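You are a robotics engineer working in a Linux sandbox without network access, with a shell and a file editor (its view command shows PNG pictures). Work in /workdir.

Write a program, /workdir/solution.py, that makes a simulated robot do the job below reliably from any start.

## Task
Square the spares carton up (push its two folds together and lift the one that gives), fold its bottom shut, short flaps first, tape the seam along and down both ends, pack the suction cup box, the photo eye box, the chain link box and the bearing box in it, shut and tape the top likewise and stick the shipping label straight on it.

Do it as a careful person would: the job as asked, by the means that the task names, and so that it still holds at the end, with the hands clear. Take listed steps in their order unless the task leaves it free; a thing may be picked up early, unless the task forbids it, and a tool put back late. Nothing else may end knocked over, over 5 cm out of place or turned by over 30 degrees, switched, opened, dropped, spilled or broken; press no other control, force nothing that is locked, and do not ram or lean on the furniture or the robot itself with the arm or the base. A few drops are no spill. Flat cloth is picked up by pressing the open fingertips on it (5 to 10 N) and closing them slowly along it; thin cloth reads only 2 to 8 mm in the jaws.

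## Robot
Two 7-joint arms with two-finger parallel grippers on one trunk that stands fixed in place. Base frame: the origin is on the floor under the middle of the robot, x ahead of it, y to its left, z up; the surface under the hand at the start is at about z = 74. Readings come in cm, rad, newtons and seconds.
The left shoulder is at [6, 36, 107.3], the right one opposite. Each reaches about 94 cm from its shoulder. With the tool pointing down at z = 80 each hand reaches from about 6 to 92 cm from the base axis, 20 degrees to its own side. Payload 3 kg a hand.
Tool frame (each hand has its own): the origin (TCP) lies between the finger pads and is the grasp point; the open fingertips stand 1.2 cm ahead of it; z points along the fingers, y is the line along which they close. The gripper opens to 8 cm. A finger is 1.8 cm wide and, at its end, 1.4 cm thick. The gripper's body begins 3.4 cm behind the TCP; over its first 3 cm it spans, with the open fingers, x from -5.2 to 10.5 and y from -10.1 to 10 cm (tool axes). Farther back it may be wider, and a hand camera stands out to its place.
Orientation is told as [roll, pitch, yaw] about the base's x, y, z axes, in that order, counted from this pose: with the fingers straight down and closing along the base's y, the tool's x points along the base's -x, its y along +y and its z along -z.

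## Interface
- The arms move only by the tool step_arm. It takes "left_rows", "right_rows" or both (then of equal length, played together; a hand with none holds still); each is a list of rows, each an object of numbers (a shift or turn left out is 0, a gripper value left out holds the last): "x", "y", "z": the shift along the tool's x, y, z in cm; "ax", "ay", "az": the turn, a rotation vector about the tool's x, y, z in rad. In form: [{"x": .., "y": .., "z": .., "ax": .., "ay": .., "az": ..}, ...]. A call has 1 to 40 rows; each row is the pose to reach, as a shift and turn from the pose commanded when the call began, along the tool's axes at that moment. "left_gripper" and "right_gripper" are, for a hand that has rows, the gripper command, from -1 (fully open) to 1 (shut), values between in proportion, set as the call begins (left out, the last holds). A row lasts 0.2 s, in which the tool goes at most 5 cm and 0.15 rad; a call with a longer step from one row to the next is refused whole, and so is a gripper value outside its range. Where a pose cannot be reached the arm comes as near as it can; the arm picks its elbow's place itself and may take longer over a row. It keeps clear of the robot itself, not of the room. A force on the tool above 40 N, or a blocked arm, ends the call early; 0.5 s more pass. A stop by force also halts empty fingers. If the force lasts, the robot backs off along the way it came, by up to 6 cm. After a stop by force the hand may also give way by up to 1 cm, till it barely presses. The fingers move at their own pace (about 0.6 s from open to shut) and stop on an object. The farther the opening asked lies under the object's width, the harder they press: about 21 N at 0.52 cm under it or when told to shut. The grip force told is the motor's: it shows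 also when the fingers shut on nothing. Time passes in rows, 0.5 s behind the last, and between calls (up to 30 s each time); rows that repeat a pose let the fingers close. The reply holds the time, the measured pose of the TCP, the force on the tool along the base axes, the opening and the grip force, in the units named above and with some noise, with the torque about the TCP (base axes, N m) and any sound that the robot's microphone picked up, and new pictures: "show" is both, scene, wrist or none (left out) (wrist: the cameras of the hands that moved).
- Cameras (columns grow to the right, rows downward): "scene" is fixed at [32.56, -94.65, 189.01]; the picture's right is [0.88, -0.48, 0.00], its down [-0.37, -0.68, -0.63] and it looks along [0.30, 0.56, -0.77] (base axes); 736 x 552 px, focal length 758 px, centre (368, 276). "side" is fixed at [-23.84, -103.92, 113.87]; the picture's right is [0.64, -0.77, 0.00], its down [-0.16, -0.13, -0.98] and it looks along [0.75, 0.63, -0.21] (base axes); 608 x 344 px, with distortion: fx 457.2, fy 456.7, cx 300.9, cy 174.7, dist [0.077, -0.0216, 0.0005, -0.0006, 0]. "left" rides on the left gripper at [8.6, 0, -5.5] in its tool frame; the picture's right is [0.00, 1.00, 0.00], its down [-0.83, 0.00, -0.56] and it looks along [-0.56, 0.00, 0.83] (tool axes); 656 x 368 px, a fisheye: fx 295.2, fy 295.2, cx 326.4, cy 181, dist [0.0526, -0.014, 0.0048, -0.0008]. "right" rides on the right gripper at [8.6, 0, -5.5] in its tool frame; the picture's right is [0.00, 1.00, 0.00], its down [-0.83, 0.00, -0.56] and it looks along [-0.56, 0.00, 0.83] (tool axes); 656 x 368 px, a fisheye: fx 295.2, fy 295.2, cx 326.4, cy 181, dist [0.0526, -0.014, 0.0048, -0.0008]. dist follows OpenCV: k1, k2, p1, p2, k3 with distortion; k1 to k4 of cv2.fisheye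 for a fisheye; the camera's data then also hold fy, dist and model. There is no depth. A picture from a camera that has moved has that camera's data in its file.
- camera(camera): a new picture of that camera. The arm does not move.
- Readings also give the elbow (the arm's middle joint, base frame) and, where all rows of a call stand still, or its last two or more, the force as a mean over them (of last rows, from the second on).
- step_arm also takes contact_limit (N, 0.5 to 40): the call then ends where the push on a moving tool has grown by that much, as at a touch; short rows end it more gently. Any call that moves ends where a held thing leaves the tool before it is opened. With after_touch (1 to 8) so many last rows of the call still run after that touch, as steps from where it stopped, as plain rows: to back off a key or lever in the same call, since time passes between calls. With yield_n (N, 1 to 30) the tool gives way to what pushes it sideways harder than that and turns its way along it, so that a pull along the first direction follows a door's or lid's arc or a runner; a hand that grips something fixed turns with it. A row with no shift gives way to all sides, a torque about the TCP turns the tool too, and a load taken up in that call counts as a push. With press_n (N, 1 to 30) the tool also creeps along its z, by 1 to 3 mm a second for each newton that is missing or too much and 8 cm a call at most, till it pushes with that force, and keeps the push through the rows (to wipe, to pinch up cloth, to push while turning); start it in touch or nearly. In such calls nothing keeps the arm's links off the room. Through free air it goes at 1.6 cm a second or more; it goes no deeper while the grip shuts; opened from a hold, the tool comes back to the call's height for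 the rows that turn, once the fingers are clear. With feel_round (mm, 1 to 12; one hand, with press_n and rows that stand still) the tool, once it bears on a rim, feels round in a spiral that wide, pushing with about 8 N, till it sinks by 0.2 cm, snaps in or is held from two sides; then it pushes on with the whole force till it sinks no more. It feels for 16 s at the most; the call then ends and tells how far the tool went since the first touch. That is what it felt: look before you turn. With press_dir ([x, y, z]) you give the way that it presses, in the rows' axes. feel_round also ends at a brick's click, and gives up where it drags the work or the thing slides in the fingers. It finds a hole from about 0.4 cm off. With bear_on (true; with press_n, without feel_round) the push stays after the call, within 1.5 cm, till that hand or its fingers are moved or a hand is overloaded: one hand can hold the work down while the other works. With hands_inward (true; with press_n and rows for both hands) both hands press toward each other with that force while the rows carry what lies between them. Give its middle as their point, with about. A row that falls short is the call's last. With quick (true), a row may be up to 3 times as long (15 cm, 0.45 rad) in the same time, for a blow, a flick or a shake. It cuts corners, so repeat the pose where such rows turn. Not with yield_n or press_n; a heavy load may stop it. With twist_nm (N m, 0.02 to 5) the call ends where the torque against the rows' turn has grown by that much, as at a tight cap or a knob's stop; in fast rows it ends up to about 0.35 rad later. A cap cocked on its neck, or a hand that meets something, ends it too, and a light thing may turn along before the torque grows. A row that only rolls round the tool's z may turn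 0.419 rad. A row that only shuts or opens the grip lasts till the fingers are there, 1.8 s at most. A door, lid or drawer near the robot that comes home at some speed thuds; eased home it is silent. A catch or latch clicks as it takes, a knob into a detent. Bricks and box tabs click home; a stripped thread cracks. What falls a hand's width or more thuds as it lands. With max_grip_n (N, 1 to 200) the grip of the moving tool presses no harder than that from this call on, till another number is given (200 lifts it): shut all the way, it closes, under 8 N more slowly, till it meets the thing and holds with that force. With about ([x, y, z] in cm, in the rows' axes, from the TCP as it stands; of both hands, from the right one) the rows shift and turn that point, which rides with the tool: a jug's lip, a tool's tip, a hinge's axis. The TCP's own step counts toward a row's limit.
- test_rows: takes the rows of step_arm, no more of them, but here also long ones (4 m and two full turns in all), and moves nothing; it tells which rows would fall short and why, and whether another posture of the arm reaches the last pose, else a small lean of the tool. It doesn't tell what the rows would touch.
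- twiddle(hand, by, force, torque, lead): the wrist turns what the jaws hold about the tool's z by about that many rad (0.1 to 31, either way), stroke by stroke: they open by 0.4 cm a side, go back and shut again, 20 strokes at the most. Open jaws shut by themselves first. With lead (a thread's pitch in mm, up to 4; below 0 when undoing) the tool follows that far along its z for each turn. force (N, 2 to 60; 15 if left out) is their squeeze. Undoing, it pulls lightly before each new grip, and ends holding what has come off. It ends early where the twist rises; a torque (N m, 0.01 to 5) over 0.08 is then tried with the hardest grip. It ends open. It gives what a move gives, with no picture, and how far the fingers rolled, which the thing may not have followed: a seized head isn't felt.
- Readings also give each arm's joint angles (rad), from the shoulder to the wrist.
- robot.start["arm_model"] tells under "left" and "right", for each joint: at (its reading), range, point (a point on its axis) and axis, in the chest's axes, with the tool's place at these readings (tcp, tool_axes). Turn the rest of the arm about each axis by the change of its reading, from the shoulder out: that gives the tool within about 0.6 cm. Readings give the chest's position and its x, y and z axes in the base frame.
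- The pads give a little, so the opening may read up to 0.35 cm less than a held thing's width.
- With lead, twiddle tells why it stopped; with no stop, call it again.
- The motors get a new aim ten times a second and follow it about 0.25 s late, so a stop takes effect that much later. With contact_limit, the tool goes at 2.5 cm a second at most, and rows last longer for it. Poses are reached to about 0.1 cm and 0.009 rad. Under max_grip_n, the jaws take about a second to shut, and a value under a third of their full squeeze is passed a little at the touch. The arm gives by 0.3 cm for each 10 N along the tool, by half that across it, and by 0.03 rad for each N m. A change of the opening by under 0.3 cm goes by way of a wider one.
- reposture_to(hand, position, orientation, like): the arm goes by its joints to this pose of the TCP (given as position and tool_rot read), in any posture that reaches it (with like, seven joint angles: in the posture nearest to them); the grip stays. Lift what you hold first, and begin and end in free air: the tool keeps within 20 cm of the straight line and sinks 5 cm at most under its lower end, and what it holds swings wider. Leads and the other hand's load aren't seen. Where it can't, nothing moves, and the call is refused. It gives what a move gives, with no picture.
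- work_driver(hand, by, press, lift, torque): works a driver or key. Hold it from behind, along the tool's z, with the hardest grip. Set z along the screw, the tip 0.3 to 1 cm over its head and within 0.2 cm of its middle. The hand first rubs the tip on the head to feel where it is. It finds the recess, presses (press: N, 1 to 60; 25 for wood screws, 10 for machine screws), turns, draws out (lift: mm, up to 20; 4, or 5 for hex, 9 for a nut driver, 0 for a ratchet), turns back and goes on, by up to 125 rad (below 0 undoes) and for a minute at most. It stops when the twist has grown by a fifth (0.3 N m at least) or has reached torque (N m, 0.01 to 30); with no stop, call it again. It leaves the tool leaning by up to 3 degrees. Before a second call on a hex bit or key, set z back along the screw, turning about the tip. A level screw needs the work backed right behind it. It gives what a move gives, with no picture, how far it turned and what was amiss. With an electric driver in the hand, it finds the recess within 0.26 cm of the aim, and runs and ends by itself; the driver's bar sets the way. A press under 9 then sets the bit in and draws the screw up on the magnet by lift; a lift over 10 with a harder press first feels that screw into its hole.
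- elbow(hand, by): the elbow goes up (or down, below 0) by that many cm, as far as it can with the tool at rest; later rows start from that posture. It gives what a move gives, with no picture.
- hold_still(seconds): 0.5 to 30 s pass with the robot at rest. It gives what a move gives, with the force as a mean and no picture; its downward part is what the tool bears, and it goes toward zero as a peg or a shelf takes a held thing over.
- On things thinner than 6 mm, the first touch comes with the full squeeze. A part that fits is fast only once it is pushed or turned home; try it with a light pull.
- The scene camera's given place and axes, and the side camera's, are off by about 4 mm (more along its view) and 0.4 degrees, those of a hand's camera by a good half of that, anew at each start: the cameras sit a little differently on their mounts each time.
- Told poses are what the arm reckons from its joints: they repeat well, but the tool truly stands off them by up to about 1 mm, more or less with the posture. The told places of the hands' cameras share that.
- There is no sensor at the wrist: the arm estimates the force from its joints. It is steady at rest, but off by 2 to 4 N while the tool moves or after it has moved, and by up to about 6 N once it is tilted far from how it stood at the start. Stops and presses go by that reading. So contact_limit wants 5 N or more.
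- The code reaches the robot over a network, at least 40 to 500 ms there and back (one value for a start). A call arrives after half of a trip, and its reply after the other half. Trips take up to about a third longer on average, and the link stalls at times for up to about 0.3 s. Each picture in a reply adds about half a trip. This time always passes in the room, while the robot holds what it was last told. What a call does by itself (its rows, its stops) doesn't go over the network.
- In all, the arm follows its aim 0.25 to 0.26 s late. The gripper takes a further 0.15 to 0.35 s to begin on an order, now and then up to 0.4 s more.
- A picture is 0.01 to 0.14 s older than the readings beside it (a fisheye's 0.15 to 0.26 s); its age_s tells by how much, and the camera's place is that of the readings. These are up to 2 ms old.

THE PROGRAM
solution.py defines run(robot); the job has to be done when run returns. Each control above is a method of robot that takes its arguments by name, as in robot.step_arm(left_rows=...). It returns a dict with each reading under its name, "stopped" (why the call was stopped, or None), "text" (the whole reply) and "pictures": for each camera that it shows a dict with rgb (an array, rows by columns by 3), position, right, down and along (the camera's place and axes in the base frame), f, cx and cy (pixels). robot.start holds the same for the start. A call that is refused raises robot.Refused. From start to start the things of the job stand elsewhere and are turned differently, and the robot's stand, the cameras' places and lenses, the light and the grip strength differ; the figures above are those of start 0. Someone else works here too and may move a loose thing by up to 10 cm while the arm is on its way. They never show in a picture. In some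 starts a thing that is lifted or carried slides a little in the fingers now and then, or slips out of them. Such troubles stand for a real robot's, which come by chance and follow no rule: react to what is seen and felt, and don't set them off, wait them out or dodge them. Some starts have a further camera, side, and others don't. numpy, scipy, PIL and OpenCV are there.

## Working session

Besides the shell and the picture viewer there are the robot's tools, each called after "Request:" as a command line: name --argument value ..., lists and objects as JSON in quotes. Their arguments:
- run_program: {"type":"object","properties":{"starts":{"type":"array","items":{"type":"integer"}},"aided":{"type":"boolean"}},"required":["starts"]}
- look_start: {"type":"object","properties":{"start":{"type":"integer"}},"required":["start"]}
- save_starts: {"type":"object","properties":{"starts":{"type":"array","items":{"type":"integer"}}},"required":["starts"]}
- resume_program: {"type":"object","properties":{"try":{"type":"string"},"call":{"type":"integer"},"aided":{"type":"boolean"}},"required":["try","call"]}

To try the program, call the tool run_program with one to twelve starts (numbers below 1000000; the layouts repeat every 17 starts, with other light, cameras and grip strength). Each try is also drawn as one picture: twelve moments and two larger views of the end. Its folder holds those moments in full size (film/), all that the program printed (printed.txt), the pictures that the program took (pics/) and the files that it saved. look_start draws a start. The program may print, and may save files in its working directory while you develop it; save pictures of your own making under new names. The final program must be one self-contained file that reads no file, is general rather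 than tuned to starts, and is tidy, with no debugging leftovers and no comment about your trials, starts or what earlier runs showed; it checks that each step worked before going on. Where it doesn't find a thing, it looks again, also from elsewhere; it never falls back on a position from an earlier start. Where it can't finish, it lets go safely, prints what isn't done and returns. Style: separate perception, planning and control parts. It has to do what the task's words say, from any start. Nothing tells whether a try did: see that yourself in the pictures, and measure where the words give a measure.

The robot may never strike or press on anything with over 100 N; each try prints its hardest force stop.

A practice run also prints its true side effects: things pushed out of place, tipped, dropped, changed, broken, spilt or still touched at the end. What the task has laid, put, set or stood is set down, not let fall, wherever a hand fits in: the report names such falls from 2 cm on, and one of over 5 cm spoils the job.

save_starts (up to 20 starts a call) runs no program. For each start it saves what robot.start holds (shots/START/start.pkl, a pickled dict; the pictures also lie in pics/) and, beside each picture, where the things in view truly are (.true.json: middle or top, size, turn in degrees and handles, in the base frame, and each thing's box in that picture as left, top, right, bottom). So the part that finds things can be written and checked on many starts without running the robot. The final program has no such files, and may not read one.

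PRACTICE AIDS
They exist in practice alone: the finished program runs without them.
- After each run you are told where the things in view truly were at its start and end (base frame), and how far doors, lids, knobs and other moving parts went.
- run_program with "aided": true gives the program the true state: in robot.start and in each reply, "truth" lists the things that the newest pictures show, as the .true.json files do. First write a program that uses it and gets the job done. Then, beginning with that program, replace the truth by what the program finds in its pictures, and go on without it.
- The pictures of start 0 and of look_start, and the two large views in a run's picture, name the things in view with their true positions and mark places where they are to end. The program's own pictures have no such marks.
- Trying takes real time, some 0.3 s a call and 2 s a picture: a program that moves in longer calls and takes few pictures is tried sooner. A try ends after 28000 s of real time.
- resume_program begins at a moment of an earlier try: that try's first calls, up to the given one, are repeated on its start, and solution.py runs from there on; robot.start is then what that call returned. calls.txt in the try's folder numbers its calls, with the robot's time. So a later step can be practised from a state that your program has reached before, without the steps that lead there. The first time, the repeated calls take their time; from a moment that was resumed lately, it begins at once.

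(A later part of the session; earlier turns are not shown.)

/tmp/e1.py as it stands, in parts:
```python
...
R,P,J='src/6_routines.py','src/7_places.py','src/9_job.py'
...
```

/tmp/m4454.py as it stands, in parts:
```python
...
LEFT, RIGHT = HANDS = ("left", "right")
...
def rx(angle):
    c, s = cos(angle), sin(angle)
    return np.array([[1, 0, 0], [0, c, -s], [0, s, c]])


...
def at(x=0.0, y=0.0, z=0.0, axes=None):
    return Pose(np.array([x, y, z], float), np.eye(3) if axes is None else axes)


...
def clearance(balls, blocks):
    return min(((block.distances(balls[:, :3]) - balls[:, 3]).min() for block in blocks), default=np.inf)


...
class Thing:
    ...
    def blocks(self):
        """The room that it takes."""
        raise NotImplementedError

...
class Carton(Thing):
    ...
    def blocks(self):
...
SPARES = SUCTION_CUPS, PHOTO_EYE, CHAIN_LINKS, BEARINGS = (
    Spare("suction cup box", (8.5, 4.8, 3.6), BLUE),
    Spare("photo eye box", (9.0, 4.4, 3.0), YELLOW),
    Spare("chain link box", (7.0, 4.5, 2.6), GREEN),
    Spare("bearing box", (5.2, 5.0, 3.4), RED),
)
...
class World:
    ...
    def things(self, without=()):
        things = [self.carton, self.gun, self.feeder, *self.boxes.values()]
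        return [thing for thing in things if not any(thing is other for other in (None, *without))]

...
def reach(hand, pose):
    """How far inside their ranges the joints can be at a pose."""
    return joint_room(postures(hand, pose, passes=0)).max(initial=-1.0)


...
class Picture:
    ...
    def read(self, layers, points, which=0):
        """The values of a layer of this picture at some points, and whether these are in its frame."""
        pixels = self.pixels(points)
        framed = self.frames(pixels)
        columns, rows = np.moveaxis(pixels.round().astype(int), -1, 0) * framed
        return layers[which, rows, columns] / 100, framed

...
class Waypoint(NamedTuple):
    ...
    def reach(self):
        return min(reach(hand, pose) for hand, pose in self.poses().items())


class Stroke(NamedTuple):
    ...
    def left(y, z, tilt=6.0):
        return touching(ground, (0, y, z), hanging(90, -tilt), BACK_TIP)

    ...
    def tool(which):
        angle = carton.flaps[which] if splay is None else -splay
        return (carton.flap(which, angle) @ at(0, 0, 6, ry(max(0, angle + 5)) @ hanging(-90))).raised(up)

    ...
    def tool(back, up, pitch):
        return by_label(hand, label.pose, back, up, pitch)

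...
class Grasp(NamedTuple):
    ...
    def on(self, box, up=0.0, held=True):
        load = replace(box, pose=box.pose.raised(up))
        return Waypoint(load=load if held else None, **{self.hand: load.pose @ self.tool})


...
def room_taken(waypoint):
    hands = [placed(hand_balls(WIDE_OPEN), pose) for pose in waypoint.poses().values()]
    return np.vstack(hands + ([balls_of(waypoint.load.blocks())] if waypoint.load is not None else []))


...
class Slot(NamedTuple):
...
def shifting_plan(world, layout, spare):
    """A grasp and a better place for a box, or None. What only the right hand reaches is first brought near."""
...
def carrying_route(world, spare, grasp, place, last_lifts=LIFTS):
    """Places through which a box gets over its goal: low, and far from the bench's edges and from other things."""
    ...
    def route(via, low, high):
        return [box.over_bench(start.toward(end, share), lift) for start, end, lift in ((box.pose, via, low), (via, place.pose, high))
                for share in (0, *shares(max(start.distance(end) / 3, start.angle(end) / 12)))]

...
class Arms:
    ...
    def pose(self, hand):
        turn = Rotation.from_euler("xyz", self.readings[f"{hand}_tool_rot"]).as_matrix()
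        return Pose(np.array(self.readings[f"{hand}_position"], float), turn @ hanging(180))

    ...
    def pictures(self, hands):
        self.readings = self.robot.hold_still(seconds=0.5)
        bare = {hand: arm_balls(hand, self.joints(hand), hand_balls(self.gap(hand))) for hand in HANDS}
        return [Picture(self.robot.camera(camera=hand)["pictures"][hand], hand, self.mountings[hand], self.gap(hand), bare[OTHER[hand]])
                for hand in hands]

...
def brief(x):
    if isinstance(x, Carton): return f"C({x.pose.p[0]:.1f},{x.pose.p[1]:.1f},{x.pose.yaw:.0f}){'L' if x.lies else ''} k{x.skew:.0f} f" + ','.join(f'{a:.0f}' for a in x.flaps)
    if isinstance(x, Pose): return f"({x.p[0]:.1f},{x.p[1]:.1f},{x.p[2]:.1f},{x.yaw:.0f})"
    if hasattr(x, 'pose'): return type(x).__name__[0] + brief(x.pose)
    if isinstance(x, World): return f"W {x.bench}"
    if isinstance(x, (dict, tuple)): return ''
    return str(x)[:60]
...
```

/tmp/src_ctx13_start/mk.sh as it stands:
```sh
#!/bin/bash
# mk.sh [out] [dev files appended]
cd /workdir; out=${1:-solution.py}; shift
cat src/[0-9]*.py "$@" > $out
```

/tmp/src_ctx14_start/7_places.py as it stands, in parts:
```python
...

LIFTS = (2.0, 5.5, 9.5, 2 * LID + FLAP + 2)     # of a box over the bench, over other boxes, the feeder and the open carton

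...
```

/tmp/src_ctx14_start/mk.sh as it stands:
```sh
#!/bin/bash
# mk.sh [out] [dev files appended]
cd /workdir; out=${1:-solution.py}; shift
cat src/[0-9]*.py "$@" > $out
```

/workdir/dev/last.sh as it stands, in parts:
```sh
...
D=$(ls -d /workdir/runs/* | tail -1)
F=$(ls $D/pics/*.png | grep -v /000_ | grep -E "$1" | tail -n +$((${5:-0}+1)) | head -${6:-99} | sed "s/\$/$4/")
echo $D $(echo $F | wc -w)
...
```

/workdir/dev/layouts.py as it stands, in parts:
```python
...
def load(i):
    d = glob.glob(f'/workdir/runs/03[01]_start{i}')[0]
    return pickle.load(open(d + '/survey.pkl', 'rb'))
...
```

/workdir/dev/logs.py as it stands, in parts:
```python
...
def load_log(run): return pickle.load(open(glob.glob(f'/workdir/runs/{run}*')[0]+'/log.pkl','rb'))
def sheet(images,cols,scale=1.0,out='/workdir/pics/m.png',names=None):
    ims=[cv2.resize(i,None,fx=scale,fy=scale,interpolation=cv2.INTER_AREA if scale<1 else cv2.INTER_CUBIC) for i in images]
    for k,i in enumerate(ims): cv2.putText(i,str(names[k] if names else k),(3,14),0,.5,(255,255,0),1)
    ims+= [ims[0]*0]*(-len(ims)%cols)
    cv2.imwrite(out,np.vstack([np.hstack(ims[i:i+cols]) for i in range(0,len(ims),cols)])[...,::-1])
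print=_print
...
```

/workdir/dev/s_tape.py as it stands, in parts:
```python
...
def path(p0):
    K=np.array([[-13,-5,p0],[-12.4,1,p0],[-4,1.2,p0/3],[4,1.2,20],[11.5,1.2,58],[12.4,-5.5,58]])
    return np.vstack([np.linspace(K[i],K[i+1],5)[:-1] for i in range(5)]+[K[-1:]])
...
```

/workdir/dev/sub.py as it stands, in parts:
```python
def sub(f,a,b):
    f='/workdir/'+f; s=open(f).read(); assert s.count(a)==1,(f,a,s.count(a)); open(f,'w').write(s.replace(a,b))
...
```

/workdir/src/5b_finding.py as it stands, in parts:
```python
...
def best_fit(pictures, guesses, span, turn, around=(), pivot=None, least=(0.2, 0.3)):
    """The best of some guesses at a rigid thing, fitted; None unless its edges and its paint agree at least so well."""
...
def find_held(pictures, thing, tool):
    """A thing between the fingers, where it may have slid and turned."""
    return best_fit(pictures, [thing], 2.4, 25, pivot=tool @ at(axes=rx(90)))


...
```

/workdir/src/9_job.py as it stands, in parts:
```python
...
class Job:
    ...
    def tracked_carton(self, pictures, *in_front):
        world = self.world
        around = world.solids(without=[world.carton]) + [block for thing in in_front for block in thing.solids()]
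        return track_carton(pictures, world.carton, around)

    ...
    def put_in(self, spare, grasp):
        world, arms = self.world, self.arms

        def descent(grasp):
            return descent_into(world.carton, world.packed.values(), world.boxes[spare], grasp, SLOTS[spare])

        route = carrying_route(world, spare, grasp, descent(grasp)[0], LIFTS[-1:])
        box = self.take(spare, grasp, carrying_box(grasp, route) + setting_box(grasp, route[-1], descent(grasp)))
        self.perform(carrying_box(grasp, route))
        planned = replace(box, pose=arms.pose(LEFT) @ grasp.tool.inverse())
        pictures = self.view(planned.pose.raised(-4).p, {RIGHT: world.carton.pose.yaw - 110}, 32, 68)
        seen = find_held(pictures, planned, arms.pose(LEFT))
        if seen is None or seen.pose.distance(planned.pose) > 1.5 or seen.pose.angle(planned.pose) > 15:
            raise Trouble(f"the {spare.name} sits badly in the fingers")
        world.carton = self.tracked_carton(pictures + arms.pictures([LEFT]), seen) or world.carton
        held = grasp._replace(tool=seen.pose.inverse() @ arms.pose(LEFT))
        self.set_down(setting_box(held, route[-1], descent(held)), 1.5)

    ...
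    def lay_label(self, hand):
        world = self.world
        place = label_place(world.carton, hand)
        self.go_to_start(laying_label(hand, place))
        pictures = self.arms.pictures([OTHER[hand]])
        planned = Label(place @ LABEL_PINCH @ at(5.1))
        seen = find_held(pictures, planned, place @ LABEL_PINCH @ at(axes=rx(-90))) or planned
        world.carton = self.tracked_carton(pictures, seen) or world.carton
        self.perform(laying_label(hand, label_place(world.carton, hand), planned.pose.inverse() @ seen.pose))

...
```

```bash
cd /workdir; python3 - <<'E'
import sys; sys.path.insert(0,'dev')
from sub import *
sub('src/5b_finding.py','''    return best_fit(pictures, [thing], 2.4, 25, pivot=tool @ at(axes=rx(90)))''','''    fits = [best_fit(pictures, [thing], span, turn, pivot=tool @ at(axes=rx(90))) for span, turn in ((0, 0), (2.4, 25))]
    return max(filter(None, fits), key=partial(agreement, pictures), default=None)''')
sub('src/9_job.py','''{RIGHT: world.carton.pose.yaw - 110}, 32, 68)
''','''{RIGHT: world.carton.pose.yaw - 110}, 32, 68) + arms.pictures([LEFT])
''')
sub('src/9_job.py','self.tracked_carton(pictures + arms.pictures([LEFT]), seen)','self.tracked_carton(pictures, seen)')
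E
cat > /tmp/a.py <<'E'
exec(open('/workdir/dev/logs.py').read())
L=load_log('060_start93')
F=[(a,o) for s,n,a,kw,o in L if n=='find_box' and 270<a[0][0].clock<320]
W=F[0][0][1]; print([brief(t) for t in W.things()],W.bench)
import base64,zlib
_,_,layout,_=pickle.loads(zlib.decompress(base64.b64decode(pickle.load(open('runs/060_start93/marks.pkl','rb'))[1][1])))
g,place=shifting_plan(W,layout,SPARES[0]); route=carrying_route(W,SPARES[0],g,place); print(g.tool.p,g.width,g.gap)
for r in route[1::2]:
    w=g.on(r); print(brief(r),w.left.p.round(1),round(w.left.heading),round(w.left.R[2,2],2),[round(clearance(room_taken(w),t.blocks()),1) for t in W.things()],round(w.reach(),2))
sheet([F[0][0][0][0].rgb[::-1,::-1].copy(),F[1][0][0][0].rgb[::-1,::-1].copy()],2)
E
OMP_NUM_THREADS=1 python3 /tmp/a.py; awk '$2>275 && $2<316' runs/060_start93/calls.txt | cut -c1-260 | tr '\n' ';'
```

```text
['C(72.4,-37.1,-0)L k2 f0,0,0,0', 'G(75.3,-70.5,76.9,10)', 'F(86.5,-4.1,81.5,-0)', 'B(63.6,-14.8,75.8,-1)', 'B(82.0,26.5,75.5,1)', 'B(64.0,26.6,75.3,90)', 'B(71.6,26.6,75.7,-0)'] Bench(front=np.float64(54.0), left=np.float64(32.75))
[0. 0. 1.] 4.8 7.4
B(65.0,-12.3,77.8,-1) [ 65.  -12.3  78.8] -1 -1.0 [np.float64(3.2), np.float64(42.9), np.float64(6.3), np.float64(-1.6), np.float64(28.9), np.float64(25.8), np.float64(26.7)] 0.67
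B(67.7,-7.3,77.8,-1) [67.7 -7.3 78.8] -1 -1.0 [np.float64(6.7), np.float64(47.3), np.float64(2.9), np.float64(0.0), np.float64(23.4), np.float64(21.0), np.float64(21.7)] 0.7
B(70.4,-2.4,77.8,-1) [70.4 -2.4 78.8] -1 -1.0 [np.float64(9.8), np.float64(51.7), np.float64(2.0), np.float64(4.6), np.float64(18.0), np.float64(16.5), np.float64(16.9)] 0.72
B(73.2,2.6,77.8,-1) [73.2  2.6 78.8] -1 -1.0 [np.float64(13.4), np.float64(56.2), np.float64(2.2), np.float64(7.7), np.float64(12.9), np.float64(13.1), np.float64(12.3)] 0.72
B(75.9,7.6,77.8,-1) [75.9  7.6 78.8] -1 -1.0 [np.float64(17.7), np.float64(60.8), np.float64(3.2), np.float64(12.6), np.float64(8.4), np.float64(11.3), np.float64(8.0)] 0.7
B(78.6,12.5,77.8,-1) [78.6 12.5 78.8] -1 -1.0 [np.float64(22.3), np.float64(65.5), np.float64(2.8), np.float64(17.9), np.float64(5.4), np.float64(11.5), np.float64(5.9)] 0.66
B(80.0,15.0,81.3,-1) [80.  15.  82.3] -1 -1.0 [np.float64(26.0), np.float64(68.2), np.float64(6.1), np.float64(21.8), np.float64(5.8), np.float64(11.4), np.float64(7.1)] 0.65
B(79.0,19.0,81.3,-0) [79.  19.  82.3] 0 -1.0 [np.float64(29.6), np.float64(72.2), np.float64(9.1), np.float64(24.7), np.float64(3.8), np.float64(9.1), np.float64(3.4)] 0.78
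135 276.0 s hold_still;136 276.3 s camera;137 279.0 s step_arm;138 280.0 s step_arm;139 281.0 s step_arm;140 282.8 s step_arm;141 284.9 s step_arm;142 287.1 s step_arm;143 288.3 s step_arm;144 292.8 s step_arm;145 300.0 s step_arm;146 301.2 s step_arm;147 303.2 s step_arm;148 304.9 s step_arm;149 308.1 s step_arm;150 310.1 s step_arm;151 311.7 s step_arm;152 314.2 s step_arm;153 315.4 s hold_still;154 315.8 s camera;
```

View /workdir/pics/m.png

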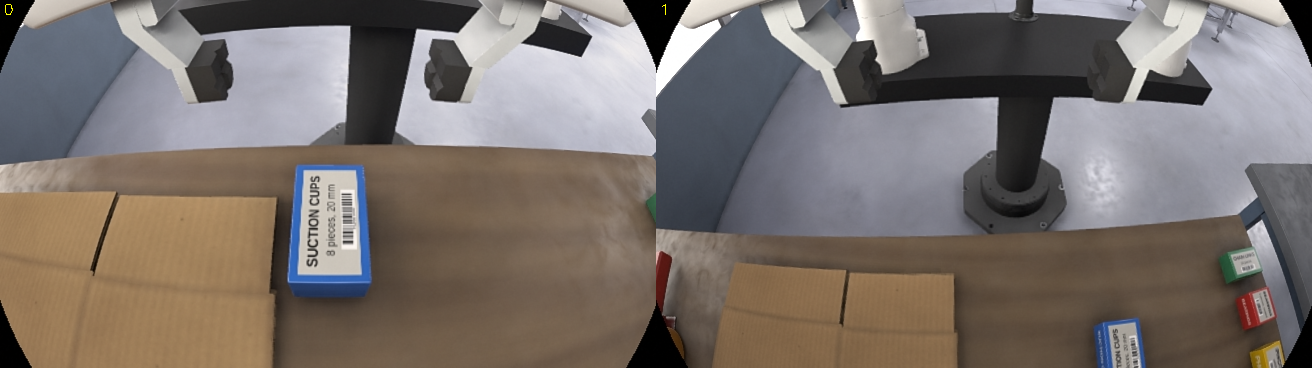

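```bash
cd /workdir; sed -i 's/^LIFTS = (2.0, 5.5/LIFTS = (2.7, 5.5/' src/7_places.py
OMP_NUM_THREADS=1 python3 dev/dry.py 3 2>&1 | tail -8 | cut -c1-200; src/mk.sh solution.py; python3 -m pyflakes solution.py 2>&1 | head; python3 -c "import solution"; head -30 solution.py
```

```text
    !! folding_long_flaps:1276 m0.58(rq4) err0.0 dq0.11 apart-2.3 links7.1
    !! folding_long_flaps:1283 m0.90(rq4) err0.0 dq0.00 apart-2.3 links7.1
    !! folding_long_flaps:1284 m0.83(rq4) err0.0 dq0.06 apart-1.5 links8.4
    !! roll:2622 m0.06(rq7) err0.0 dq0.02 apart31.3 links12.6
    !! feel:54 m0.06(rq7) err0.0 dq0.01 apart29.8 links12.6
    !! roll:2622 m0.08(rq7) err0.0 dq0.01 apart29.8 links12.6
    !! roll:2622 m0.12(rq7) err0.0 dq0.14 apart9.4 links12.6
DONE clock 1291 calls 802 pics 106 real 47 cpu 47 MB 107
python3.13: No module named pyflakes
"""Erects, packs, tapes and labels the spares carton.

Parts: geometry, models of the things, model of the arms, perception, planning,
control, and the job itself. Lengths are in cm, forces in N, joint angles in rad
and all other angles in degrees.
"""
import itertools
from contextlib import contextmanager, suppress
from copy import copy
from dataclasses import dataclass, field, replace
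from functools import cache, cached_property, lru_cache, partial
from typing import NamedTuple

import cv2
import numpy as np
from scipy.ndimage import map_coordinates
from scipy.optimize import least_squares
from scipy.sparse.csgraph import dijkstra
from scipy.spatial import cKDTree
from scipy.spatial.distance import cdist
from scipy.spatial.transform import Rotation

LEFT, RIGHT = HANDS = ("left", "right")
OTHER = {LEFT: RIGHT, RIGHT: LEFT}


class Trouble(Exception):
    """A step did not come out as it should."""
```

Request:
run_program --starts '[102,103,104,105,106,107,108,109,110,111,112,113]'

```text
start 102: the program ran to its end; ended at 2052 s after 864 calls; force stops 0; side effects: none; picture: runs/062_start102/film.png
truly, at the start (base frame, cm): spares carton middle [76.4, -23.7, 74.2], turned -109.0 degrees; suction cup box middle [75.5, -4.4, 75.8], turned -122.0 degrees; spares carton inside top [72.2, -22.2, 81.8], turned -109.0 degrees; photo eye box middle [72.8, 9.1, 75.5], turned 73.0 degrees; chain link box middle [63.3, 9.3, 75.3], turned 4.0 degrees; bearing box middle [83.1, 18.2, 75.7], turned -81.0 degrees; shipping label middle [89.0, 1.3, 81.5], turned -103.0 degrees; spares carton back bottom flap middle [63.1, -35.0, 75.1], turned to 0.0 degrees (shut 90.0, open 0.0); spares carton right bottom flap middle [62.4, -38.4, 74.4], turned to -0.0 degrees (shut 90.0, open 0.0); spares carton front bottom flap middle [68.0, -20.8, 74.2], turned to 0.0 degrees (shut 90.0, open 0.0); spares carton left bottom flap middle [69.5, -17.6, 74.8], turned to 0.0 degrees (shut 90.0, open 0.0); spares carton back wall middle [71.5, -37.9, 75.1], turned to 178.0 degrees (shut 90.0, open 0.0); spares carton right wall middle [70.4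, -41.2, 74.4], turned to 2.0 degrees (shut 90.0, open 0.0); spares carton left wall middle [77.5, -20.4, 74.8], turned to 2.0 degrees (shut 90.0, open 0.0); spares carton back top flap middle [79.9, -40.7, 75.1], turned to 0.0 degrees (shut 90.0, open 0.0); spares carton right top flap middle [78.4, -43.9, 74.4], turned to -0.0 degrees (shut 90.0, open 0.0)
truly, at the end (base frame, cm): spares carton middle [68.2, -25.6, 79.2], turned -80.0 degrees; suction cup box middle [63.7, -26.2, 76.1], turned 10.0 degrees; spares carton inside top [60.7, -26.9, 74.8], turned -80.0 degrees; photo eye box middle [63.5, -26.3, 79.4], turned -170.0 degrees; chain link box middle [55.6, -27.7, 75.6], turned 100.0 degrees; bearing box middle [55.9, -27.6, 78.6], turned 9.0 degrees; shipping label middle [64.1, -26.7, 84.5], turned 9.0 degrees; spares carton right top flap middle [61.9, -34.2, 83.9], turned to 89.9 degrees (shut 90.0, open 0.0); spares carton right wall middle [62.6, -38.0, 79.2], turned to 89.9 degrees (shut 90.0, open 0.0); spares carton back top flap middle [56.9, -27.6, 84.3], turned to 90.1 degrees (shut 90.0, open 0.0); spares carton front top flap middle [64.5, -26.3, 84.3], turned to 90.2 degrees (shut 90.0, open 0.0); spares carton back wall middle [53.1, -28.2, 79.2], turned to 90.1 degrees (shut 90.0, open 0.0); spares carton right bottom flap middle [61.9, -34.2, 74.5], turned to 89.7 degrees (shut 90.0, open 0.0); red tape gun middle [81.3, -65.3, 76.9], turned 32.0 degrees
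truly, parts that move: spares carton back bottom flap turns from 90 (shut) to 0 (open) degrees: 0 at the start, -9.8 to 90.3 on the way, 90 at the end; spares carton right bottom flap turns from 90 (shut) to 0 (open) degrees: -0 at the start, -5.3 to 117.9 on the way, 89.7 at the end; spares carton front bottom flap turns from 90 (shut) to 0 (open) degrees: 0 at the start, -1.4 to 90.3 on the way, 90 at the end; spares carton left bottom flap turns from 90 (shut) to 0 (open) degrees: 0 at the start, -4.8 to 122.3 on the way, 89.7 at the end; spares carton back wall turns from 90 (shut) to 0 (open) degrees: 178 at the start, 45 to 178 on the way, 90.1 at the end; spares carton right wall turns from 90 (shut) to 0 (open) degrees: 2 at the start, 2 to 135 on the way, 89.9 at the end; spares carton left wall turns from 90 (shut) to 0 (open) degrees: 2 at the start, 2 to 135 on the way, 89.9 at the end; spares carton back top flap turns from 90 (shut) to 0 (open) degrees: 0 at the start, -134.9 to 90.3 on the way, 90.1 at the end

start 103: the simulator could not run this start; take another

start 104: the simulator could not run this start; take another

start 105: the program ran to its end; ended at 2585 s after 1009 calls; force stops 0; side effects: none; picture: runs/062_start105/film.png
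truly, at the start (base frame, cm): spares carton middle [71.6, -32.7, 74.2], turned -95.0 degrees; suction cup box middle [59.7, -3.7, 75.8], turned -122.0 degrees; spares carton inside top [67.2, -32.3, 81.8], turned -95.0 degrees; photo eye box middle [62.1, 14.6, 75.5], turned -163.0 degrees; chain link box middle [70.0, -10.8, 75.3], turned -137.0 degrees; bearing box middle [69.0, -1.0, 75.7], turned -164.0 degrees; shipping label middle [83.6, -5.0, 81.5], turned -96.0 degrees; spares carton back bottom flap middle [61.5, -46.9, 75.1], turned to 0.0 degrees (shut 90.0, open 0.0); spares carton front bottom flap middle [62.7, -31.9, 74.2], turned to 0.0 degrees (shut 90.0, open 0.0); spares carton left bottom flap middle [63.4, -28.5, 74.8], turned to 0.0 degrees (shut 90.0, open 0.0); spares carton right bottom flap middle [61.6, -50.4, 74.4], turned to -0.0 degrees (shut 90.0, open 0.0); spares carton back wall middle [70.3, -47.6, 75.1], turned to 178.0 degrees (shut 90.0, open 0.0); spares carton left wall middle [71.9, -29.2, 74.8], turned to 2.0 degrees (shut 90.0, open 0.0); spares carton right wall middle [70.1, -51.1, 74.4], turned to 2.0 degrees (shut 90.0, open 0.0); spares carton back top flap middle [79.2, -48.4, 75.1], turned to 0.0 degrees (shut 90.0, open 0.0); spares carton left top flap middle [80.4, -29.9, 74.8], turned to 0.0 degrees (shut 90.0, open 0.0)
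truly, at the end (base frame, cm): spares carton middle [71.1, -33.5, 79.2], turned -80.0 degrees; suction cup box middle [66.5, -34.2, 76.1], turned 10.0 degrees; spares carton inside top [63.6, -34.8, 74.8], turned -80.0 degrees; photo eye box middle [66.4, -34.1, 79.4], turned -169.0 degrees; chain link box middle [58.4, -35.7, 75.6], turned -80.0 degrees; bearing box middle [58.7, -35.5, 78.6], turned -169.0 degrees; shipping label middle [67.0, -33.6, 84.5], turned -169.0 degrees; spares carton right top flap middle [64.9, -42.1, 83.9], turned to 89.9 degrees (shut 90.0, open 0.0); spares carton back top flap middle [59.8, -35.5, 84.3], turned to 90.2 degrees (shut 90.0, open 0.0); spares carton right wall middle [65.5, -45.9, 79.2], turned to 89.9 degrees (shut 90.0, open 0.0); spares carton front top flap middle [67.4, -34.1, 84.3], turned to 90.2 degrees (shut 90.0, open 0.0); spares carton back wall middle [56.0, -36.2, 79.2], turned to 90.1 degrees (shut 90.0, open 0.0); spares carton left top flap middle [62.3, -27.6, 83.9], turned to 89.9 degrees (shut 90.0, open 0.0); spares carton right bottom flap middle [64.9, -42.1, 74.5], turned to 89.7 degrees (shut 90.0, open 0.0); spares carton back bottom flap middle [59.8, -35.5, 74.2], turned to 90.0 degrees (shut 90.0, open 0.0); spares carton front bottom flap middle [67.4, -34.1, 74.2], turned to 90.0 degrees (shut 90.0, open 0.0)
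truly, parts that move: spares carton back bottom flap turns from 90 (shut) to 0 (open) degrees: 0 at the start, -9.7 to 90.3 on the way, 90 at the end; spares carton front bottom flap turns from 90 (shut) to 0 (open) degrees: 0 at the start, -1.4 to 90.3 on the way, 90 at the end; spares carton left bottom flap turns from 90 (shut) to 0 (open) degrees: 0 at the start, -4.3 to 119.6 on the way, 89.7 at the end; spares carton right bottom flap turns from 90 (shut) to 0 (open) degrees: -0 at the start, -5.6 to 118.9 on the way, 89.7 at the end; spares carton back wall turns from 90 (shut) to 0 (open) degrees: 178 at the start, 45 to 178 on the way, 90.1 at the end; spares carton left wall turns from 90 (shut) to 0 (open) degrees: 2 at the start, 2 to 135 on the way, 89.9 at the end; spares carton right wall turns from 90 (shut) to 0 (open) degrees: 2 at the start, 2 to 135 on the way, 89.9 at the end; spares carton back top flap turns from 90 (shut) to 0 (open) degrees: 0 at the start, -137.3 to 90.3 on the way, 90.2 at the end
Trying again: the left hand has lost what it held
Trying again: the right hand has lost what it held

start 106: the simulator could not run this start; take another

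start 107: the program ran to its end; ended at 2093 s after 823 calls; force stops 0; side effects: none; picture: runs/062_start107/film.png
truly, at the start (base frame, cm): spares carton middle [68.6, -13.7, 74.2], turned -90.0 degrees; suction cup box middle [64.7, 3.9, 75.8], turned -78.0 degrees; spares carton inside top [64.1, -13.7, 81.8], turned -90.0 degrees; photo eye box middle [65.5, 29.1, 75.5], turned 75.0 degrees; chain link box middle [75.0, 4.5, 75.3], turned 11.0 degrees; bearing box middle [74.2, 21.3, 75.7], turned 172.0 degrees; shipping label middle [87.0, 3.7, 81.5], turned -68.0 degrees; spares carton back bottom flap middle [59.7, -28.7, 75.1], turned to 0.0 degrees (shut 90.0, open 0.0); spares carton right bottom flap middle [60.1, -32.2, 74.4], turned to -0.0 degrees (shut 90.0, open 0.0); spares carton front bottom flap middle [59.7, -13.7, 74.2], turned to 0.0 degrees (shut 90.0, open 0.0); spares carton back wall middle [68.6, -28.7, 75.1], turned to 178.0 degrees (shut 90.0, open 0.0); spares carton left bottom flap middle [60.0, -10.2, 74.8], turned to 0.0 degrees (shut 90.0, open 0.0); spares carton right wall middle [68.6, -32.2, 74.4], turned to 2.0 degrees (shut 90.0, open 0.0); spares carton left wall middle [68.5, -10.2, 74.8], turned to 2.0 degrees (shut 90.0, open 0.0); spares carton back top flap middle [77.5, -28.6, 75.1], turned to 0.0 degrees (shut 90.0, open 0.0); spares carton right top flap middle [77.1, -32.2, 74.4], turned to -0.0 degrees (shut 90.0, open 0.0)
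truly, at the end (base frame, cm): spares carton middle [70.5, -33.6, 79.2], turned -80.0 degrees; suction cup box middle [66.1, -34.2, 76.1], turned 10.0 degrees; spares carton inside top [62.9, -34.9, 74.8], turned -80.0 degrees; photo eye box middle [65.7, -34.3, 79.4], turned -171.0 degrees; chain link box middle [58.0, -35.8, 75.6], turned 100.0 degrees; bearing box middle [58.4, -35.6, 78.6], turned -172.0 degrees; shipping label middle [66.3, -34.0, 84.5], turned -169.0 degrees; spares carton right top flap middle [64.2, -42.2, 83.9], turned to 89.9 degrees (shut 90.0, open 0.0); spares carton back top flap middle [59.1, -35.6, 84.3], turned to 90.1 degrees (shut 90.0, open 0.0); spares carton right wall middle [64.8, -46.0, 79.2], turned to 89.8 degrees (shut 90.0, open 0.0); spares carton front top flap middle [66.7, -34.3, 84.3], turned to 90.2 degrees (shut 90.0, open 0.0); spares carton back wall middle [55.4, -36.3, 79.2], turned to 90.2 degrees (shut 90.0, open 0.0); spares carton left top flap middle [61.6, -27.7, 83.9], turned to 89.9 degrees (shut 90.0, open 0.0); spares carton right bottom flap middle [64.2, -42.2, 74.5], turned to 89.7 degrees (shut 90.0, open 0.0); spares carton back bottom flap middle [59.1, -35.6, 74.2], turned to 90.0 degrees (shut 90.0, open 0.0); spares carton front bottom flap middle [66.7, -34.3, 74.2], turned to 90.0 degrees (shut 90.0, open 0.0)
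truly, parts that move: spares carton back bottom flap turns from 90 (shut) to 0 (open) degrees: 0 at the start, -9.7 to 90.3 on the way, 90 at the end; spares carton right bottom flap turns from 90 (shut) to 0 (open) degrees: -0 at the start, -4.7 to 121.1 on the way, 89.7 at the end; spares carton front bottom flap turns from 90 (shut) to 0 (open) degrees: 0 at the start, -1.4 to 90.3 on the way, 90 at the end; spares carton back wall turns from 90 (shut) to 0 (open) degrees: 178 at the start, 45 to 178 on the way, 90.2 at the end; spares carton left bottom flap turns from 90 (shut) to 0 (open) degrees: 0 at the start, -4.9 to 118.7 on the way, 89.7 at the end; spares carton right wall turns from 90 (shut) to 0 (open) degrees: 2 at the start, 2 to 135 on the way, 89.8 at the end; spares carton left wall turns from 90 (shut) to 0 (open) degrees: 2 at the start, 2 to 135 on the way, 89.8 at the end; spares carton back top flap turns from 90 (shut) to 0 (open) degrees: 0 at the start, -137.3 to 90.3 on the way, 90.1 at the end

start 108: the program ran to its end; ended at 2190 s after 938 calls; force stops 0; side effects: none; picture: runs/062_start108/film.png
truly, at the start (base frame, cm): spares carton middle [67.6, -36.3, 74.2], turned -94.0 degrees; suction cup box middle [93.6, -24.8, 75.8], turned 33.0 degrees; spares carton inside top [63.2, -36.0, 81.8], turned -94.0 degrees; photo eye box middle [66.1, -2.1, 75.5], turned 112.0 degrees; chain link box middle [74.7, -15.6, 75.3], turned -135.0 degrees; bearing box middle [64.0, -13.1, 75.7], turned -52.0 degrees; shipping label middle [85.9, -7.2, 81.5], turned -100.0 degrees; spares carton back bottom flap middle [57.8, -50.7, 75.1], turned to 0.0 degrees (shut 90.0, open 0.0); spares carton right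 bottom flap middle [57.9, -54.2, 74.4], turned to -0.0 degrees (shut 90.0, open 0.0); spares carton front bottom flap middle [58.7, -35.7, 74.2], turned to 0.0 degrees (shut 90.0, open 0.0); spares carton left bottom flap middle [59.4, -32.2, 74.8], turned to 0.0 degrees (shut 90.0, open 0.0); spares carton back wall middle [66.6, -51.2, 75.1], turned to 178.0 degrees (shut 90.0, open 0.0); spares carton right wall middle [66.4, -54.8, 74.4], turned to 2.0 degrees (shut 90.0, open 0.0); label feeder middle [88.5, -7.7, 77.7], turned -100.0 degrees; spares carton left wall middle [67.8, -32.8, 74.8], turned to 2.0 degrees (shut 90.0, open 0.0); spares carton back top flap middle [75.5, -51.8, 75.1], turned to 0.0 degrees (shut 90.0, open 0.0)
truly, at the end (base frame, cm): spares carton middle [71.1, -33.7, 79.2], turned -80.0 degrees; suction cup box middle [66.6, -34.1, 76.1], turned 10.0 degrees; spares carton inside top [63.5, -35.0, 74.8], turned -80.0 degrees; photo eye box middle [66.4, -34.3, 79.4], turned -170.0 degrees; chain link box middle [58.7, -35.8, 75.8], turned -80.0 degrees; bearing box middle [59.1, -35.7, 78.8], turned 10.0 degrees; shipping label middle [66.8, -33.8, 84.5], turned -170.0 degrees; spares carton right top flap middle [64.8, -42.2, 83.9], turned to 89.9 degrees (shut 90.0, open 0.0); spares carton back top flap middle [59.7, -35.6, 84.3], turned to 90.1 degrees (shut 90.0, open 0.0); spares carton right wall middle [65.4, -46.0, 79.2], turned to 89.9 degrees (shut 90.0, open 0.0); spares carton front top flap middle [67.3, -34.3, 84.3], turned to 90.2 degrees (shut 90.0, open 0.0); spares carton back wall middle [55.9, -36.3, 79.2], turned to 90.1 degrees (shut 90.0, open 0.0); spares carton left top flap middle [62.2, -27.7, 83.9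], turned to 89.9 degrees (shut 90.0, open 0.0); spares carton right bottom flap middle [64.8, -42.2, 74.5], turned to 89.7 degrees (shut 90.0, open 0.0); spares carton back bottom flap middle [59.7, -35.6, 74.2], turned to 90.0 degrees (shut 90.0, open 0.0); red tape gun middle [74.8, -69.4, 76.9], turned 17.0 degrees
truly, parts that move: spares carton back bottom flap turns from 90 (shut) to 0 (open) degrees: 0 at the start, -10 to 90.3 on the way, 90 at the end; spares carton right bottom flap turns from 90 (shut) to 0 (open) degrees: -0 at the start, -4.7 to 119.5 on the way, 89.7 at the end; spares carton front bottom flap turns from 90 (shut) to 0 (open) degrees: 0 at the start, -1.5 to 90.3 on the way, 90 at the end; spares carton left bottom flap turns from 90 (shut) to 0 (open) degrees: 0 at the start, -5.7 to 120.7 on the way, 89.7 at the end; spares carton back wall turns from 90 (shut) to 0 (open) degrees: 178 at the start, 45 to 178 on the way, 90.1 at the end; spares carton right wall turns from 90 (shut) to 0 (open) degrees: 2 at the start, 2 to 135 on the way, 89.9 at the end; spares carton left wall turns from 90 (shut) to 0 (open) degrees: 2 at the start, 2 to 135 on the way, 89.9 at the end; spares carton back top flap turns from 90 (shut) to 0 (open) degrees: 0 at the start, -136.8 to 90.3 on the way, 90.1 at the end
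Trying again: the arms find no way to the work
Trying again: the arms find no way to the work
Trying again: stopped in row 2 (left hand): the force on the tool changed by as much as was asked; the commanded pose now lies on the row's line, as far along as the tool got

start 109: the program ran to its end; ended at 2181 s after 935 calls; force stops 0; side effects: none; picture: runs/062_start109/film.png
truly, at the start (base frame, cm): spares carton middle [72.5, -34.5, 74.2], turned -90.0 degrees; suction cup box middle [75.5, -6.7, 75.8], turned -112.0 degrees; spares carton inside top [68.0, -34.5, 81.8], turned -90.0 degrees; photo eye box middle [80.5, 4.3, 75.5], turned -114.0 degrees; chain link box middle [73.2, -16.8, 75.3], turned -27.0 degrees; bearing box middle [88.1, -19.8, 75.7], turned 85.0 degrees; shipping label middle [86.5, -9.0, 81.5], turned -90.0 degrees; spares carton back bottom flap middle [63.6, -49.5, 75.1], turned to 0.0 degrees (shut 90.0, open 0.0); spares carton front bottom flap middle [63.6, -34.5, 74.2], turned to 0.0 degrees (shut 90.0, open 0.0); spares carton left bottom flap middle [64.0, -31.0, 74.8], turned to 0.0 degrees (shut 90.0, open 0.0); label feeder middle [89.1, -9.0, 77.7], turned -90.0 degrees; spares carton right bottom flap middle [64.0, -53.0, 74.4], turned to -0.0 degrees (shut 90.0, open 0.0); spares carton back wall middle [72.5, -49.5, 75.1], turned to 178.0 degrees (shut 90.0, open 0.0); spares carton left wall middle [72.5, -31.0, 74.8], turned to 2.0 degrees (shut 90.0, open 0.0); spares carton right wall middle [72.5, -53.0, 74.4], turned to 2.0 degrees (shut 90.0, open 0.0); spares carton back top flap middle [81.4, -49.5, 75.1], turned to 0.0 degrees (shut 90.0, open 0.0)
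truly, at the end (base frame, cm): spares carton middle [70.8, -33.6, 79.2], turned -80.0 degrees; suction cup box middle [66.2, -34.4, 76.1], turned 10.0 degrees; spares carton inside top [63.2, -34.9, 74.8], turned -80.0 degrees; photo eye box middle [65.9, -34.6, 79.4], turned 10.0 degrees; chain link box middle [58.1, -35.9, 75.6], turned 100.0 degrees; bearing box middle [58.4, -35.8, 78.6], turned -170.0 degrees; shipping label middle [66.5, -33.9, 84.5], turned -170.0 degrees; spares carton right top flap middle [64.5, -42.2, 83.9], turned to 89.9 degrees (shut 90.0, open 0.0); spares carton back top flap middle [59.4, -35.6, 84.3], turned to 90.1 degrees (shut 90.0, open 0.0); spares carton right wall middle [65.2, -46.0, 79.2], turned to 89.9 degrees (shut 90.0, open 0.0); spares carton front top flap middle [67.0, -34.3, 84.3], turned to 90.2 degrees (shut 90.0, open 0.0); spares carton back wall middle [55.7, -36.3, 79.2], turned to 90.1 degrees (shut 90.0, open 0.0); spares carton left top flap middle [62.0, -27.7, 83.9], turned to 89.9 degrees (shut 90.0, open 0.0); spares carton right bottom flap middle [64.5, -42.2, 74.5], turned to 89.7 degrees (shut 90.0, open 0.0); spares carton back bottom flap middle [59.4, -35.6, 74.2], turned to 90.0 degrees (shut 90.0, open 0.0); spares carton front bottom flap middle [67.0, -34.3, 74.2], turned to 90.0 degrees (shut 90.0, open 0.0)
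truly, parts that move: spares carton back bottom flap turns from 90 (shut) to 0 (open) degrees: 0 at the start, -9.8 to 90.3 on the way, 90 at the end; spares carton front bottom flap turns from 90 (shut) to 0 (open) degrees: 0 at the start, -0.9 to 90.3 on the way, 90 at the end; spares carton left bottom flap turns from 90 (shut) to 0 (open) degrees: 0 at the start, -5.1 to 116.4 on the way, 89.7 at the end; spares carton right bottom flap turns from 90 (shut) to 0 (open) degrees: -0 at the start, -4.7 to 119.6 on the way, 89.7 at the end; spares carton back wall turns from 90 (shut) to 0 (open) degrees: 178 at the start, 45 to 178 on the way, 90.1 at the end; spares carton left wall turns from 90 (shut) to 0 (open) degrees: 2 at the start, 2 to 135 on the way, 89.9 at the end; spares carton right wall turns from 90 (shut) to 0 (open) degrees: 2 at the start, 2 to 135 on the way, 89.9 at the end; spares carton back top flap turns from 90 (shut) to 0 (open) degrees: 0 at the start, -136.9 to 90.3 on the way, 90.1 at the end

start 110: the simulator could not run this start; take another

start 111: the program ran to its end; ended at 2227 s after 877 calls; force stops 0; side effects: none; picture: runs/062_start111/film.png
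truly, at the start (base frame, cm): spares carton middle [67.6, -17.3, 74.2], turned -64.0 degrees; suction cup box middle [68.4, 23.1, 75.8], turned 84.0 degrees; spares carton inside top [63.6, -19.3, 81.8], turned -64.0 degrees; photo eye box middle [61.5, 21.6, 75.5], turned 85.0 degrees; chain link box middle [71.0, 8.3, 75.3], turned 150.0 degrees; bearing box middle [77.5, 23.3, 75.7], turned 38.0 degrees; shipping label middle [89.0, 14.4, 81.5], turned -87.0 degrees; spares carton back bottom flap middle [66.2, -34.7, 75.1], turned to 0.0 degrees (shut 90.0, open 0.0); spares carton front bottom flap middle [59.6, -21.2, 74.2], turned to 0.0 degrees (shut 90.0, open 0.0); spares carton left bottom flap middle [58.4, -17.9, 74.8], turned to 0.0 degrees (shut 90.0, open 0.0); spares carton back wall middle [74.2, -30.8, 75.1], turned to 178.0 degrees (shut 90.0, open 0.0); spares carton right bottom flap middle [68.1, -37.6, 74.4], turned to -0.0 degrees (shut 90.0, open 0.0); spares carton left wall middle [66.1, -14.1, 74.8], turned to 2.0 degrees (shut 90.0, open 0.0); spares carton right wall middle [75.8, -33.9, 74.4], turned to 2.0 degrees (shut 90.0, open 0.0); spares carton back top flap middle [82.2, -26.8, 75.1], turned to 0.0 degrees (shut 90.0, open 0.0); spares carton front top flap middle [75.6, -13.4, 74.2], turned to 0.0 degrees (shut 90.0, open 0.0)
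truly, at the end (base frame, cm): suction cup box middle [66.3, -34.4, 76.1], turned -170.0 degrees; spares carton inside top [63.2, -35.0, 74.8], turned -80.0 degrees; photo eye box middle [66.0, -34.5, 79.4], turned -170.0 degrees; chain link box middle [58.2, -35.9, 75.6], turned -79.0 degrees; bearing box middle [58.4, -35.7, 78.6], turned 100.0 degrees; shipping label middle [66.4, -33.9, 84.5], turned -170.0 degrees; spares carton right top flap middle [64.5, -42.3, 83.9], turned to 89.9 degrees (shut 90.0, open 0.0); spares carton back top flap middle [59.4, -35.7, 84.3], turned to 90.1 degrees (shut 90.0, open 0.0); spares carton right wall middle [65.1, -46.0, 79.2], turned to 89.9 degrees (shut 90.0, open 0.0); spares carton front top flap middle [67.0, -34.3, 84.3], turned to 90.2 degrees (shut 90.0, open 0.0); spares carton back wall middle [55.6, -36.4, 79.2], turned to 90.1 degrees (shut 90.0, open 0.0); spares carton left top flap middle [61.9, -27.8, 83.9], turned to 89.9 degrees (shut 90.0, open 0.0); spares carton right bottom flap middle [64.5, -42.3, 74.5], turned to 89.7 degrees (shut 90.0, open 0.0); spares carton back bottom flap middle [59.4, -35.7, 74.2], turned to 90.0 degrees (shut 90.0, open 0.0); spares carton front bottom flap middle [67.0, -34.3, 74.2], turned to 90.0 degrees (shut 90.0, open 0.0)
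truly, parts that move: spares carton back bottom flap turns from 90 (shut) to 0 (open) degrees: 0 at the start, -10 to 90.3 on the way, 90 at the end; spares carton front bottom flap turns from 90 (shut) to 0 (open) degrees: 0 at the start, -1.5 to 90.3 on the way, 90 at the end; spares carton left bottom flap turns from 90 (shut) to 0 (open) degrees: 0 at the start, -4.7 to 119.9 on the way, 89.7 at the end; spares carton back wall turns from 90 (shut) to 0 (open) degrees: 178 at the start, 45 to 178 on the way, 90.1 at the end; spares carton right bottom flap turns from 90 (shut) to 0 (open) degrees: -0 at the start, -5.4 to 120.5 on the way, 89.7 at the end; spares carton left wall turns from 90 (shut) to 0 (open) degrees: 2 at the start, 2 to 135 on the way, 89.9 at the end; spares carton right wall turns from 90 (shut) to 0 (open) degrees: 2 at the start, 2 to 135 on the way, 89.9 at the end; spares carton back top flap turns from 90 (shut) to 0 (open) degrees: 0 at the start, -137.2 to 90.3 on the way, 90.1 at the end
Trying again: the left hand does not hold what it should

start 112: the simulator could not run this start; take another

start 113: the program ran to its end; ended at 2144 s after 876 calls; force stops 0; side effects: none; picture: runs/062_start113/film.png
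truly, at the start (base frame, cm): spares carton middle [65.8, -13.3, 74.2], turned -81.0 degrees; suction cup box middle [63.2, 10.0, 75.8], turned 8.0 degrees; spares carton inside top [61.4, -14.0, 81.8], turned -81.0 degrees; photo eye box middle [76.2, 8.7, 75.5], turned 68.0 degrees; chain link box middle [61.4, 20.9, 75.3], turned 42.0 degrees; bearing box middle [90.1, -10.8, 75.7], turned 54.0 degrees; shipping label middle [88.7, 12.9, 81.5], turned -115.0 degrees; spares carton back bottom flap middle [59.4, -29.5, 75.1], turned to 0.0 degrees (shut 90.0, open 0.0); spares carton right bottom flap middle [60.3, -32.9, 74.4], turned to -0.0 degrees (shut 90.0, open 0.0); spares carton back wall middle [68.1, -28.1, 75.1], turned to 178.0 degrees (shut 90.0, open 0.0); spares carton front bottom flap middle [57.0, -14.6, 74.2], turned to 0.0 degrees (shut 90.0, open 0.0); spares carton left bottom flap middle [56.9, -11.1, 74.8], turned to 0.0 degrees (shut 90.0, open 0.0); spares carton right wall middle [68.7, -31.5, 74.4], turned to 2.0 degrees (shut 90.0, open 0.0); spares carton left wall middle [65.2, -9.8, 74.8], turned to 2.0 degrees (shut 90.0, open 0.0); spares carton back top flap middle [76.9, -26.7, 75.1], turned to 0.0 degrees (shut 90.0, open 0.0); spares carton right top flap middle [77.1, -30.2, 74.4], turned to -0.0 degrees (shut 90.0, open 0.0)
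truly, at the end (base frame, cm): spares carton middle [70.7, -33.5, 79.2], turned -80.0 degrees; suction cup box middle [66.3, -34.3, 76.2], turned 11.0 degrees; spares carton inside top [63.1, -34.9, 74.8], turned -80.0 degrees; photo eye box middle [66.0, -34.3, 79.4], turned -170.0 degrees; chain link box middle [58.1, -35.7, 75.6], turned 100.0 degrees; bearing box middle [58.5, -35.7, 78.6], turned -170.0 degrees; shipping label middle [66.4, -33.8, 84.5], turned -169.0 degrees; spares carton right top flap middle [64.4, -42.1, 83.9], turned to 89.9 degrees (shut 90.0, open 0.0); spares carton back top flap middle [59.3, -35.6, 84.3], turned to 90.1 degrees (shut 90.0, open 0.0); spares carton right wall middle [65.1, -45.9, 79.2], turned to 89.9 degrees (shut 90.0, open 0.0); spares carton front top flap middle [66.9, -34.2, 84.3], turned to 90.2 degrees (shut 90.0, open 0.0); spares carton back wall middle [55.6, -36.3, 79.2], turned to 90.1 degrees (shut 90.0, open 0.0); spares carton left top flap middle [61.8, -27.6, 83.9], turned to 89.9 degrees (shut 90.0, open 0.0); spares carton right bottom flap middle [64.4, -42.1, 74.5], turned to 89.7 degrees (shut 90.0, open 0.0); spares carton back bottom flap middle [59.3, -35.6, 74.2], turned to 90.0 degrees (shut 90.0, open 0.0); spares carton front bottom flap middle [66.9, -34.2, 74.2], turned to 90.0 degrees (shut 90.0, open 0.0)
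truly, parts that move: spares carton back bottom flap turns from 90 (shut) to 0 (open) degrees: 0 at the start, -9.9 to 90.5 on the way, 90 at the end; spares carton right bottom flap turns from 90 (shut) to 0 (open) degrees: -0 at the start, -5.8 to 120.6 on the way, 89.7 at the end; spares carton back wall turns from 90 (shut) to 0 (open) degrees: 178 at the start, 45 to 178 on the way, 90.1 at the end; spares carton front bottom flap turns from 90 (shut) to 0 (open) degrees: 0 at the start, -1.3 to 90.3 on the way, 90 at the end; spares carton left bottom flap turns from 90 (shut) to 0 (open) degrees: 0 at the start, -4.5 to 117.6 on the way, 89.7 at the end; spares carton right wall turns from 90 (shut) to 0 (open) degrees: 2 at the start, 2 to 135 on the way, 89.9 at the end; spares carton left wall turns from 90 (shut) to 0 (open) degrees: 2 at the start, 2 to 135 on the way, 89.9 at the end; spares carton back top flap turns from 90 (shut) to 0 (open) degrees: 0 at the start, -137.8 to 90.3 on the way, 90.1 at the end
```

```bash
cd /workdir; ls -d runs/062*; ls runs/062_start103 2>&1 | head; ls -la --time-style=full-iso runs/062*/printed.txt | cut -c30-; ls runs/062_start102/film; cp solution.py /tmp/solution_062.py; cat > dev/ends.py <<'E'
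"""ends.py RUN: last hand pictures of the taped, labelled carton for each start of a run"""
import sys,glob,cv2,numpy as np,json,os
rows=[]
for d in sorted(glob.glob(f'/workdir/runs/{sys.argv[1]}_start*')):
    P=sorted(glob.glob(d+'/pics/*.png'),key=lambda f:int(os.path.basename(f).split('_')[0]))
    if len(P)<10: continue
    im=cv2.imread(P[-1])[::-1,::-1][90:340,160:490].copy(); cv2.putText(im,d[-3:],(3,16),0,.6,(0,255,255),2); rows.append(im)
rows+=[rows[0]*0]*(-len(rows)%4)
cv2.imwrite('/workdir/pics/m.png',np.vstack([np.hstack(rows[i:i+4]) for i in range(0,len(rows),4)]))
E
python3 dev/ends.py 062
```

```text
runs/062_start102
runs/062_start103
runs/062_start104
runs/062_start105
runs/062_start106
runs/062_start107
runs/062_start108
runs/062_start109
runs/062_start110
runs/062_start111
runs/062_start112
runs/062_start113
pics
printed.txt
solution.py
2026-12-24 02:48:31.625623411 +0000 runs/062_start102/printed.txt
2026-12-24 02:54:44.294809130 +0000 runs/062_start103/printed.txt
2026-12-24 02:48:01.077497957 +0000 runs/062_start104/printed.txt
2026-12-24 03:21:05.242738132 +0000 runs/062_start105/printed.txt
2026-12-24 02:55:20.535434929 +0000 runs/062_start106/printed.txt
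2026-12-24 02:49:02.630528755 +0000 runs/062_start107/printed.txt
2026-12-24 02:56:10.310805267 +0000 runs/062_start108/printed.txt
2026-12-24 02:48:33.597513750 +0000 runs/062_start109/printed.txt
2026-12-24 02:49:00.390150064 +0000 runs/062_start110/printed.txt
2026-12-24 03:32:43.810706760 +0000 runs/062_start111/printed.txt
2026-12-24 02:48:28.581511915 +0000 runs/062_start112/printed.txt
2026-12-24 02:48:32.539798327 +0000 runs/062_start113/printed.txt
00_0s.png
01_78s.png
02_131s.png
03_187s.png
04_303s.png
05_476s.png
06_732s.png
07_949s.png
08_1173s.png
09_1372s.png
10_1690s.png
11_2052s.png
```

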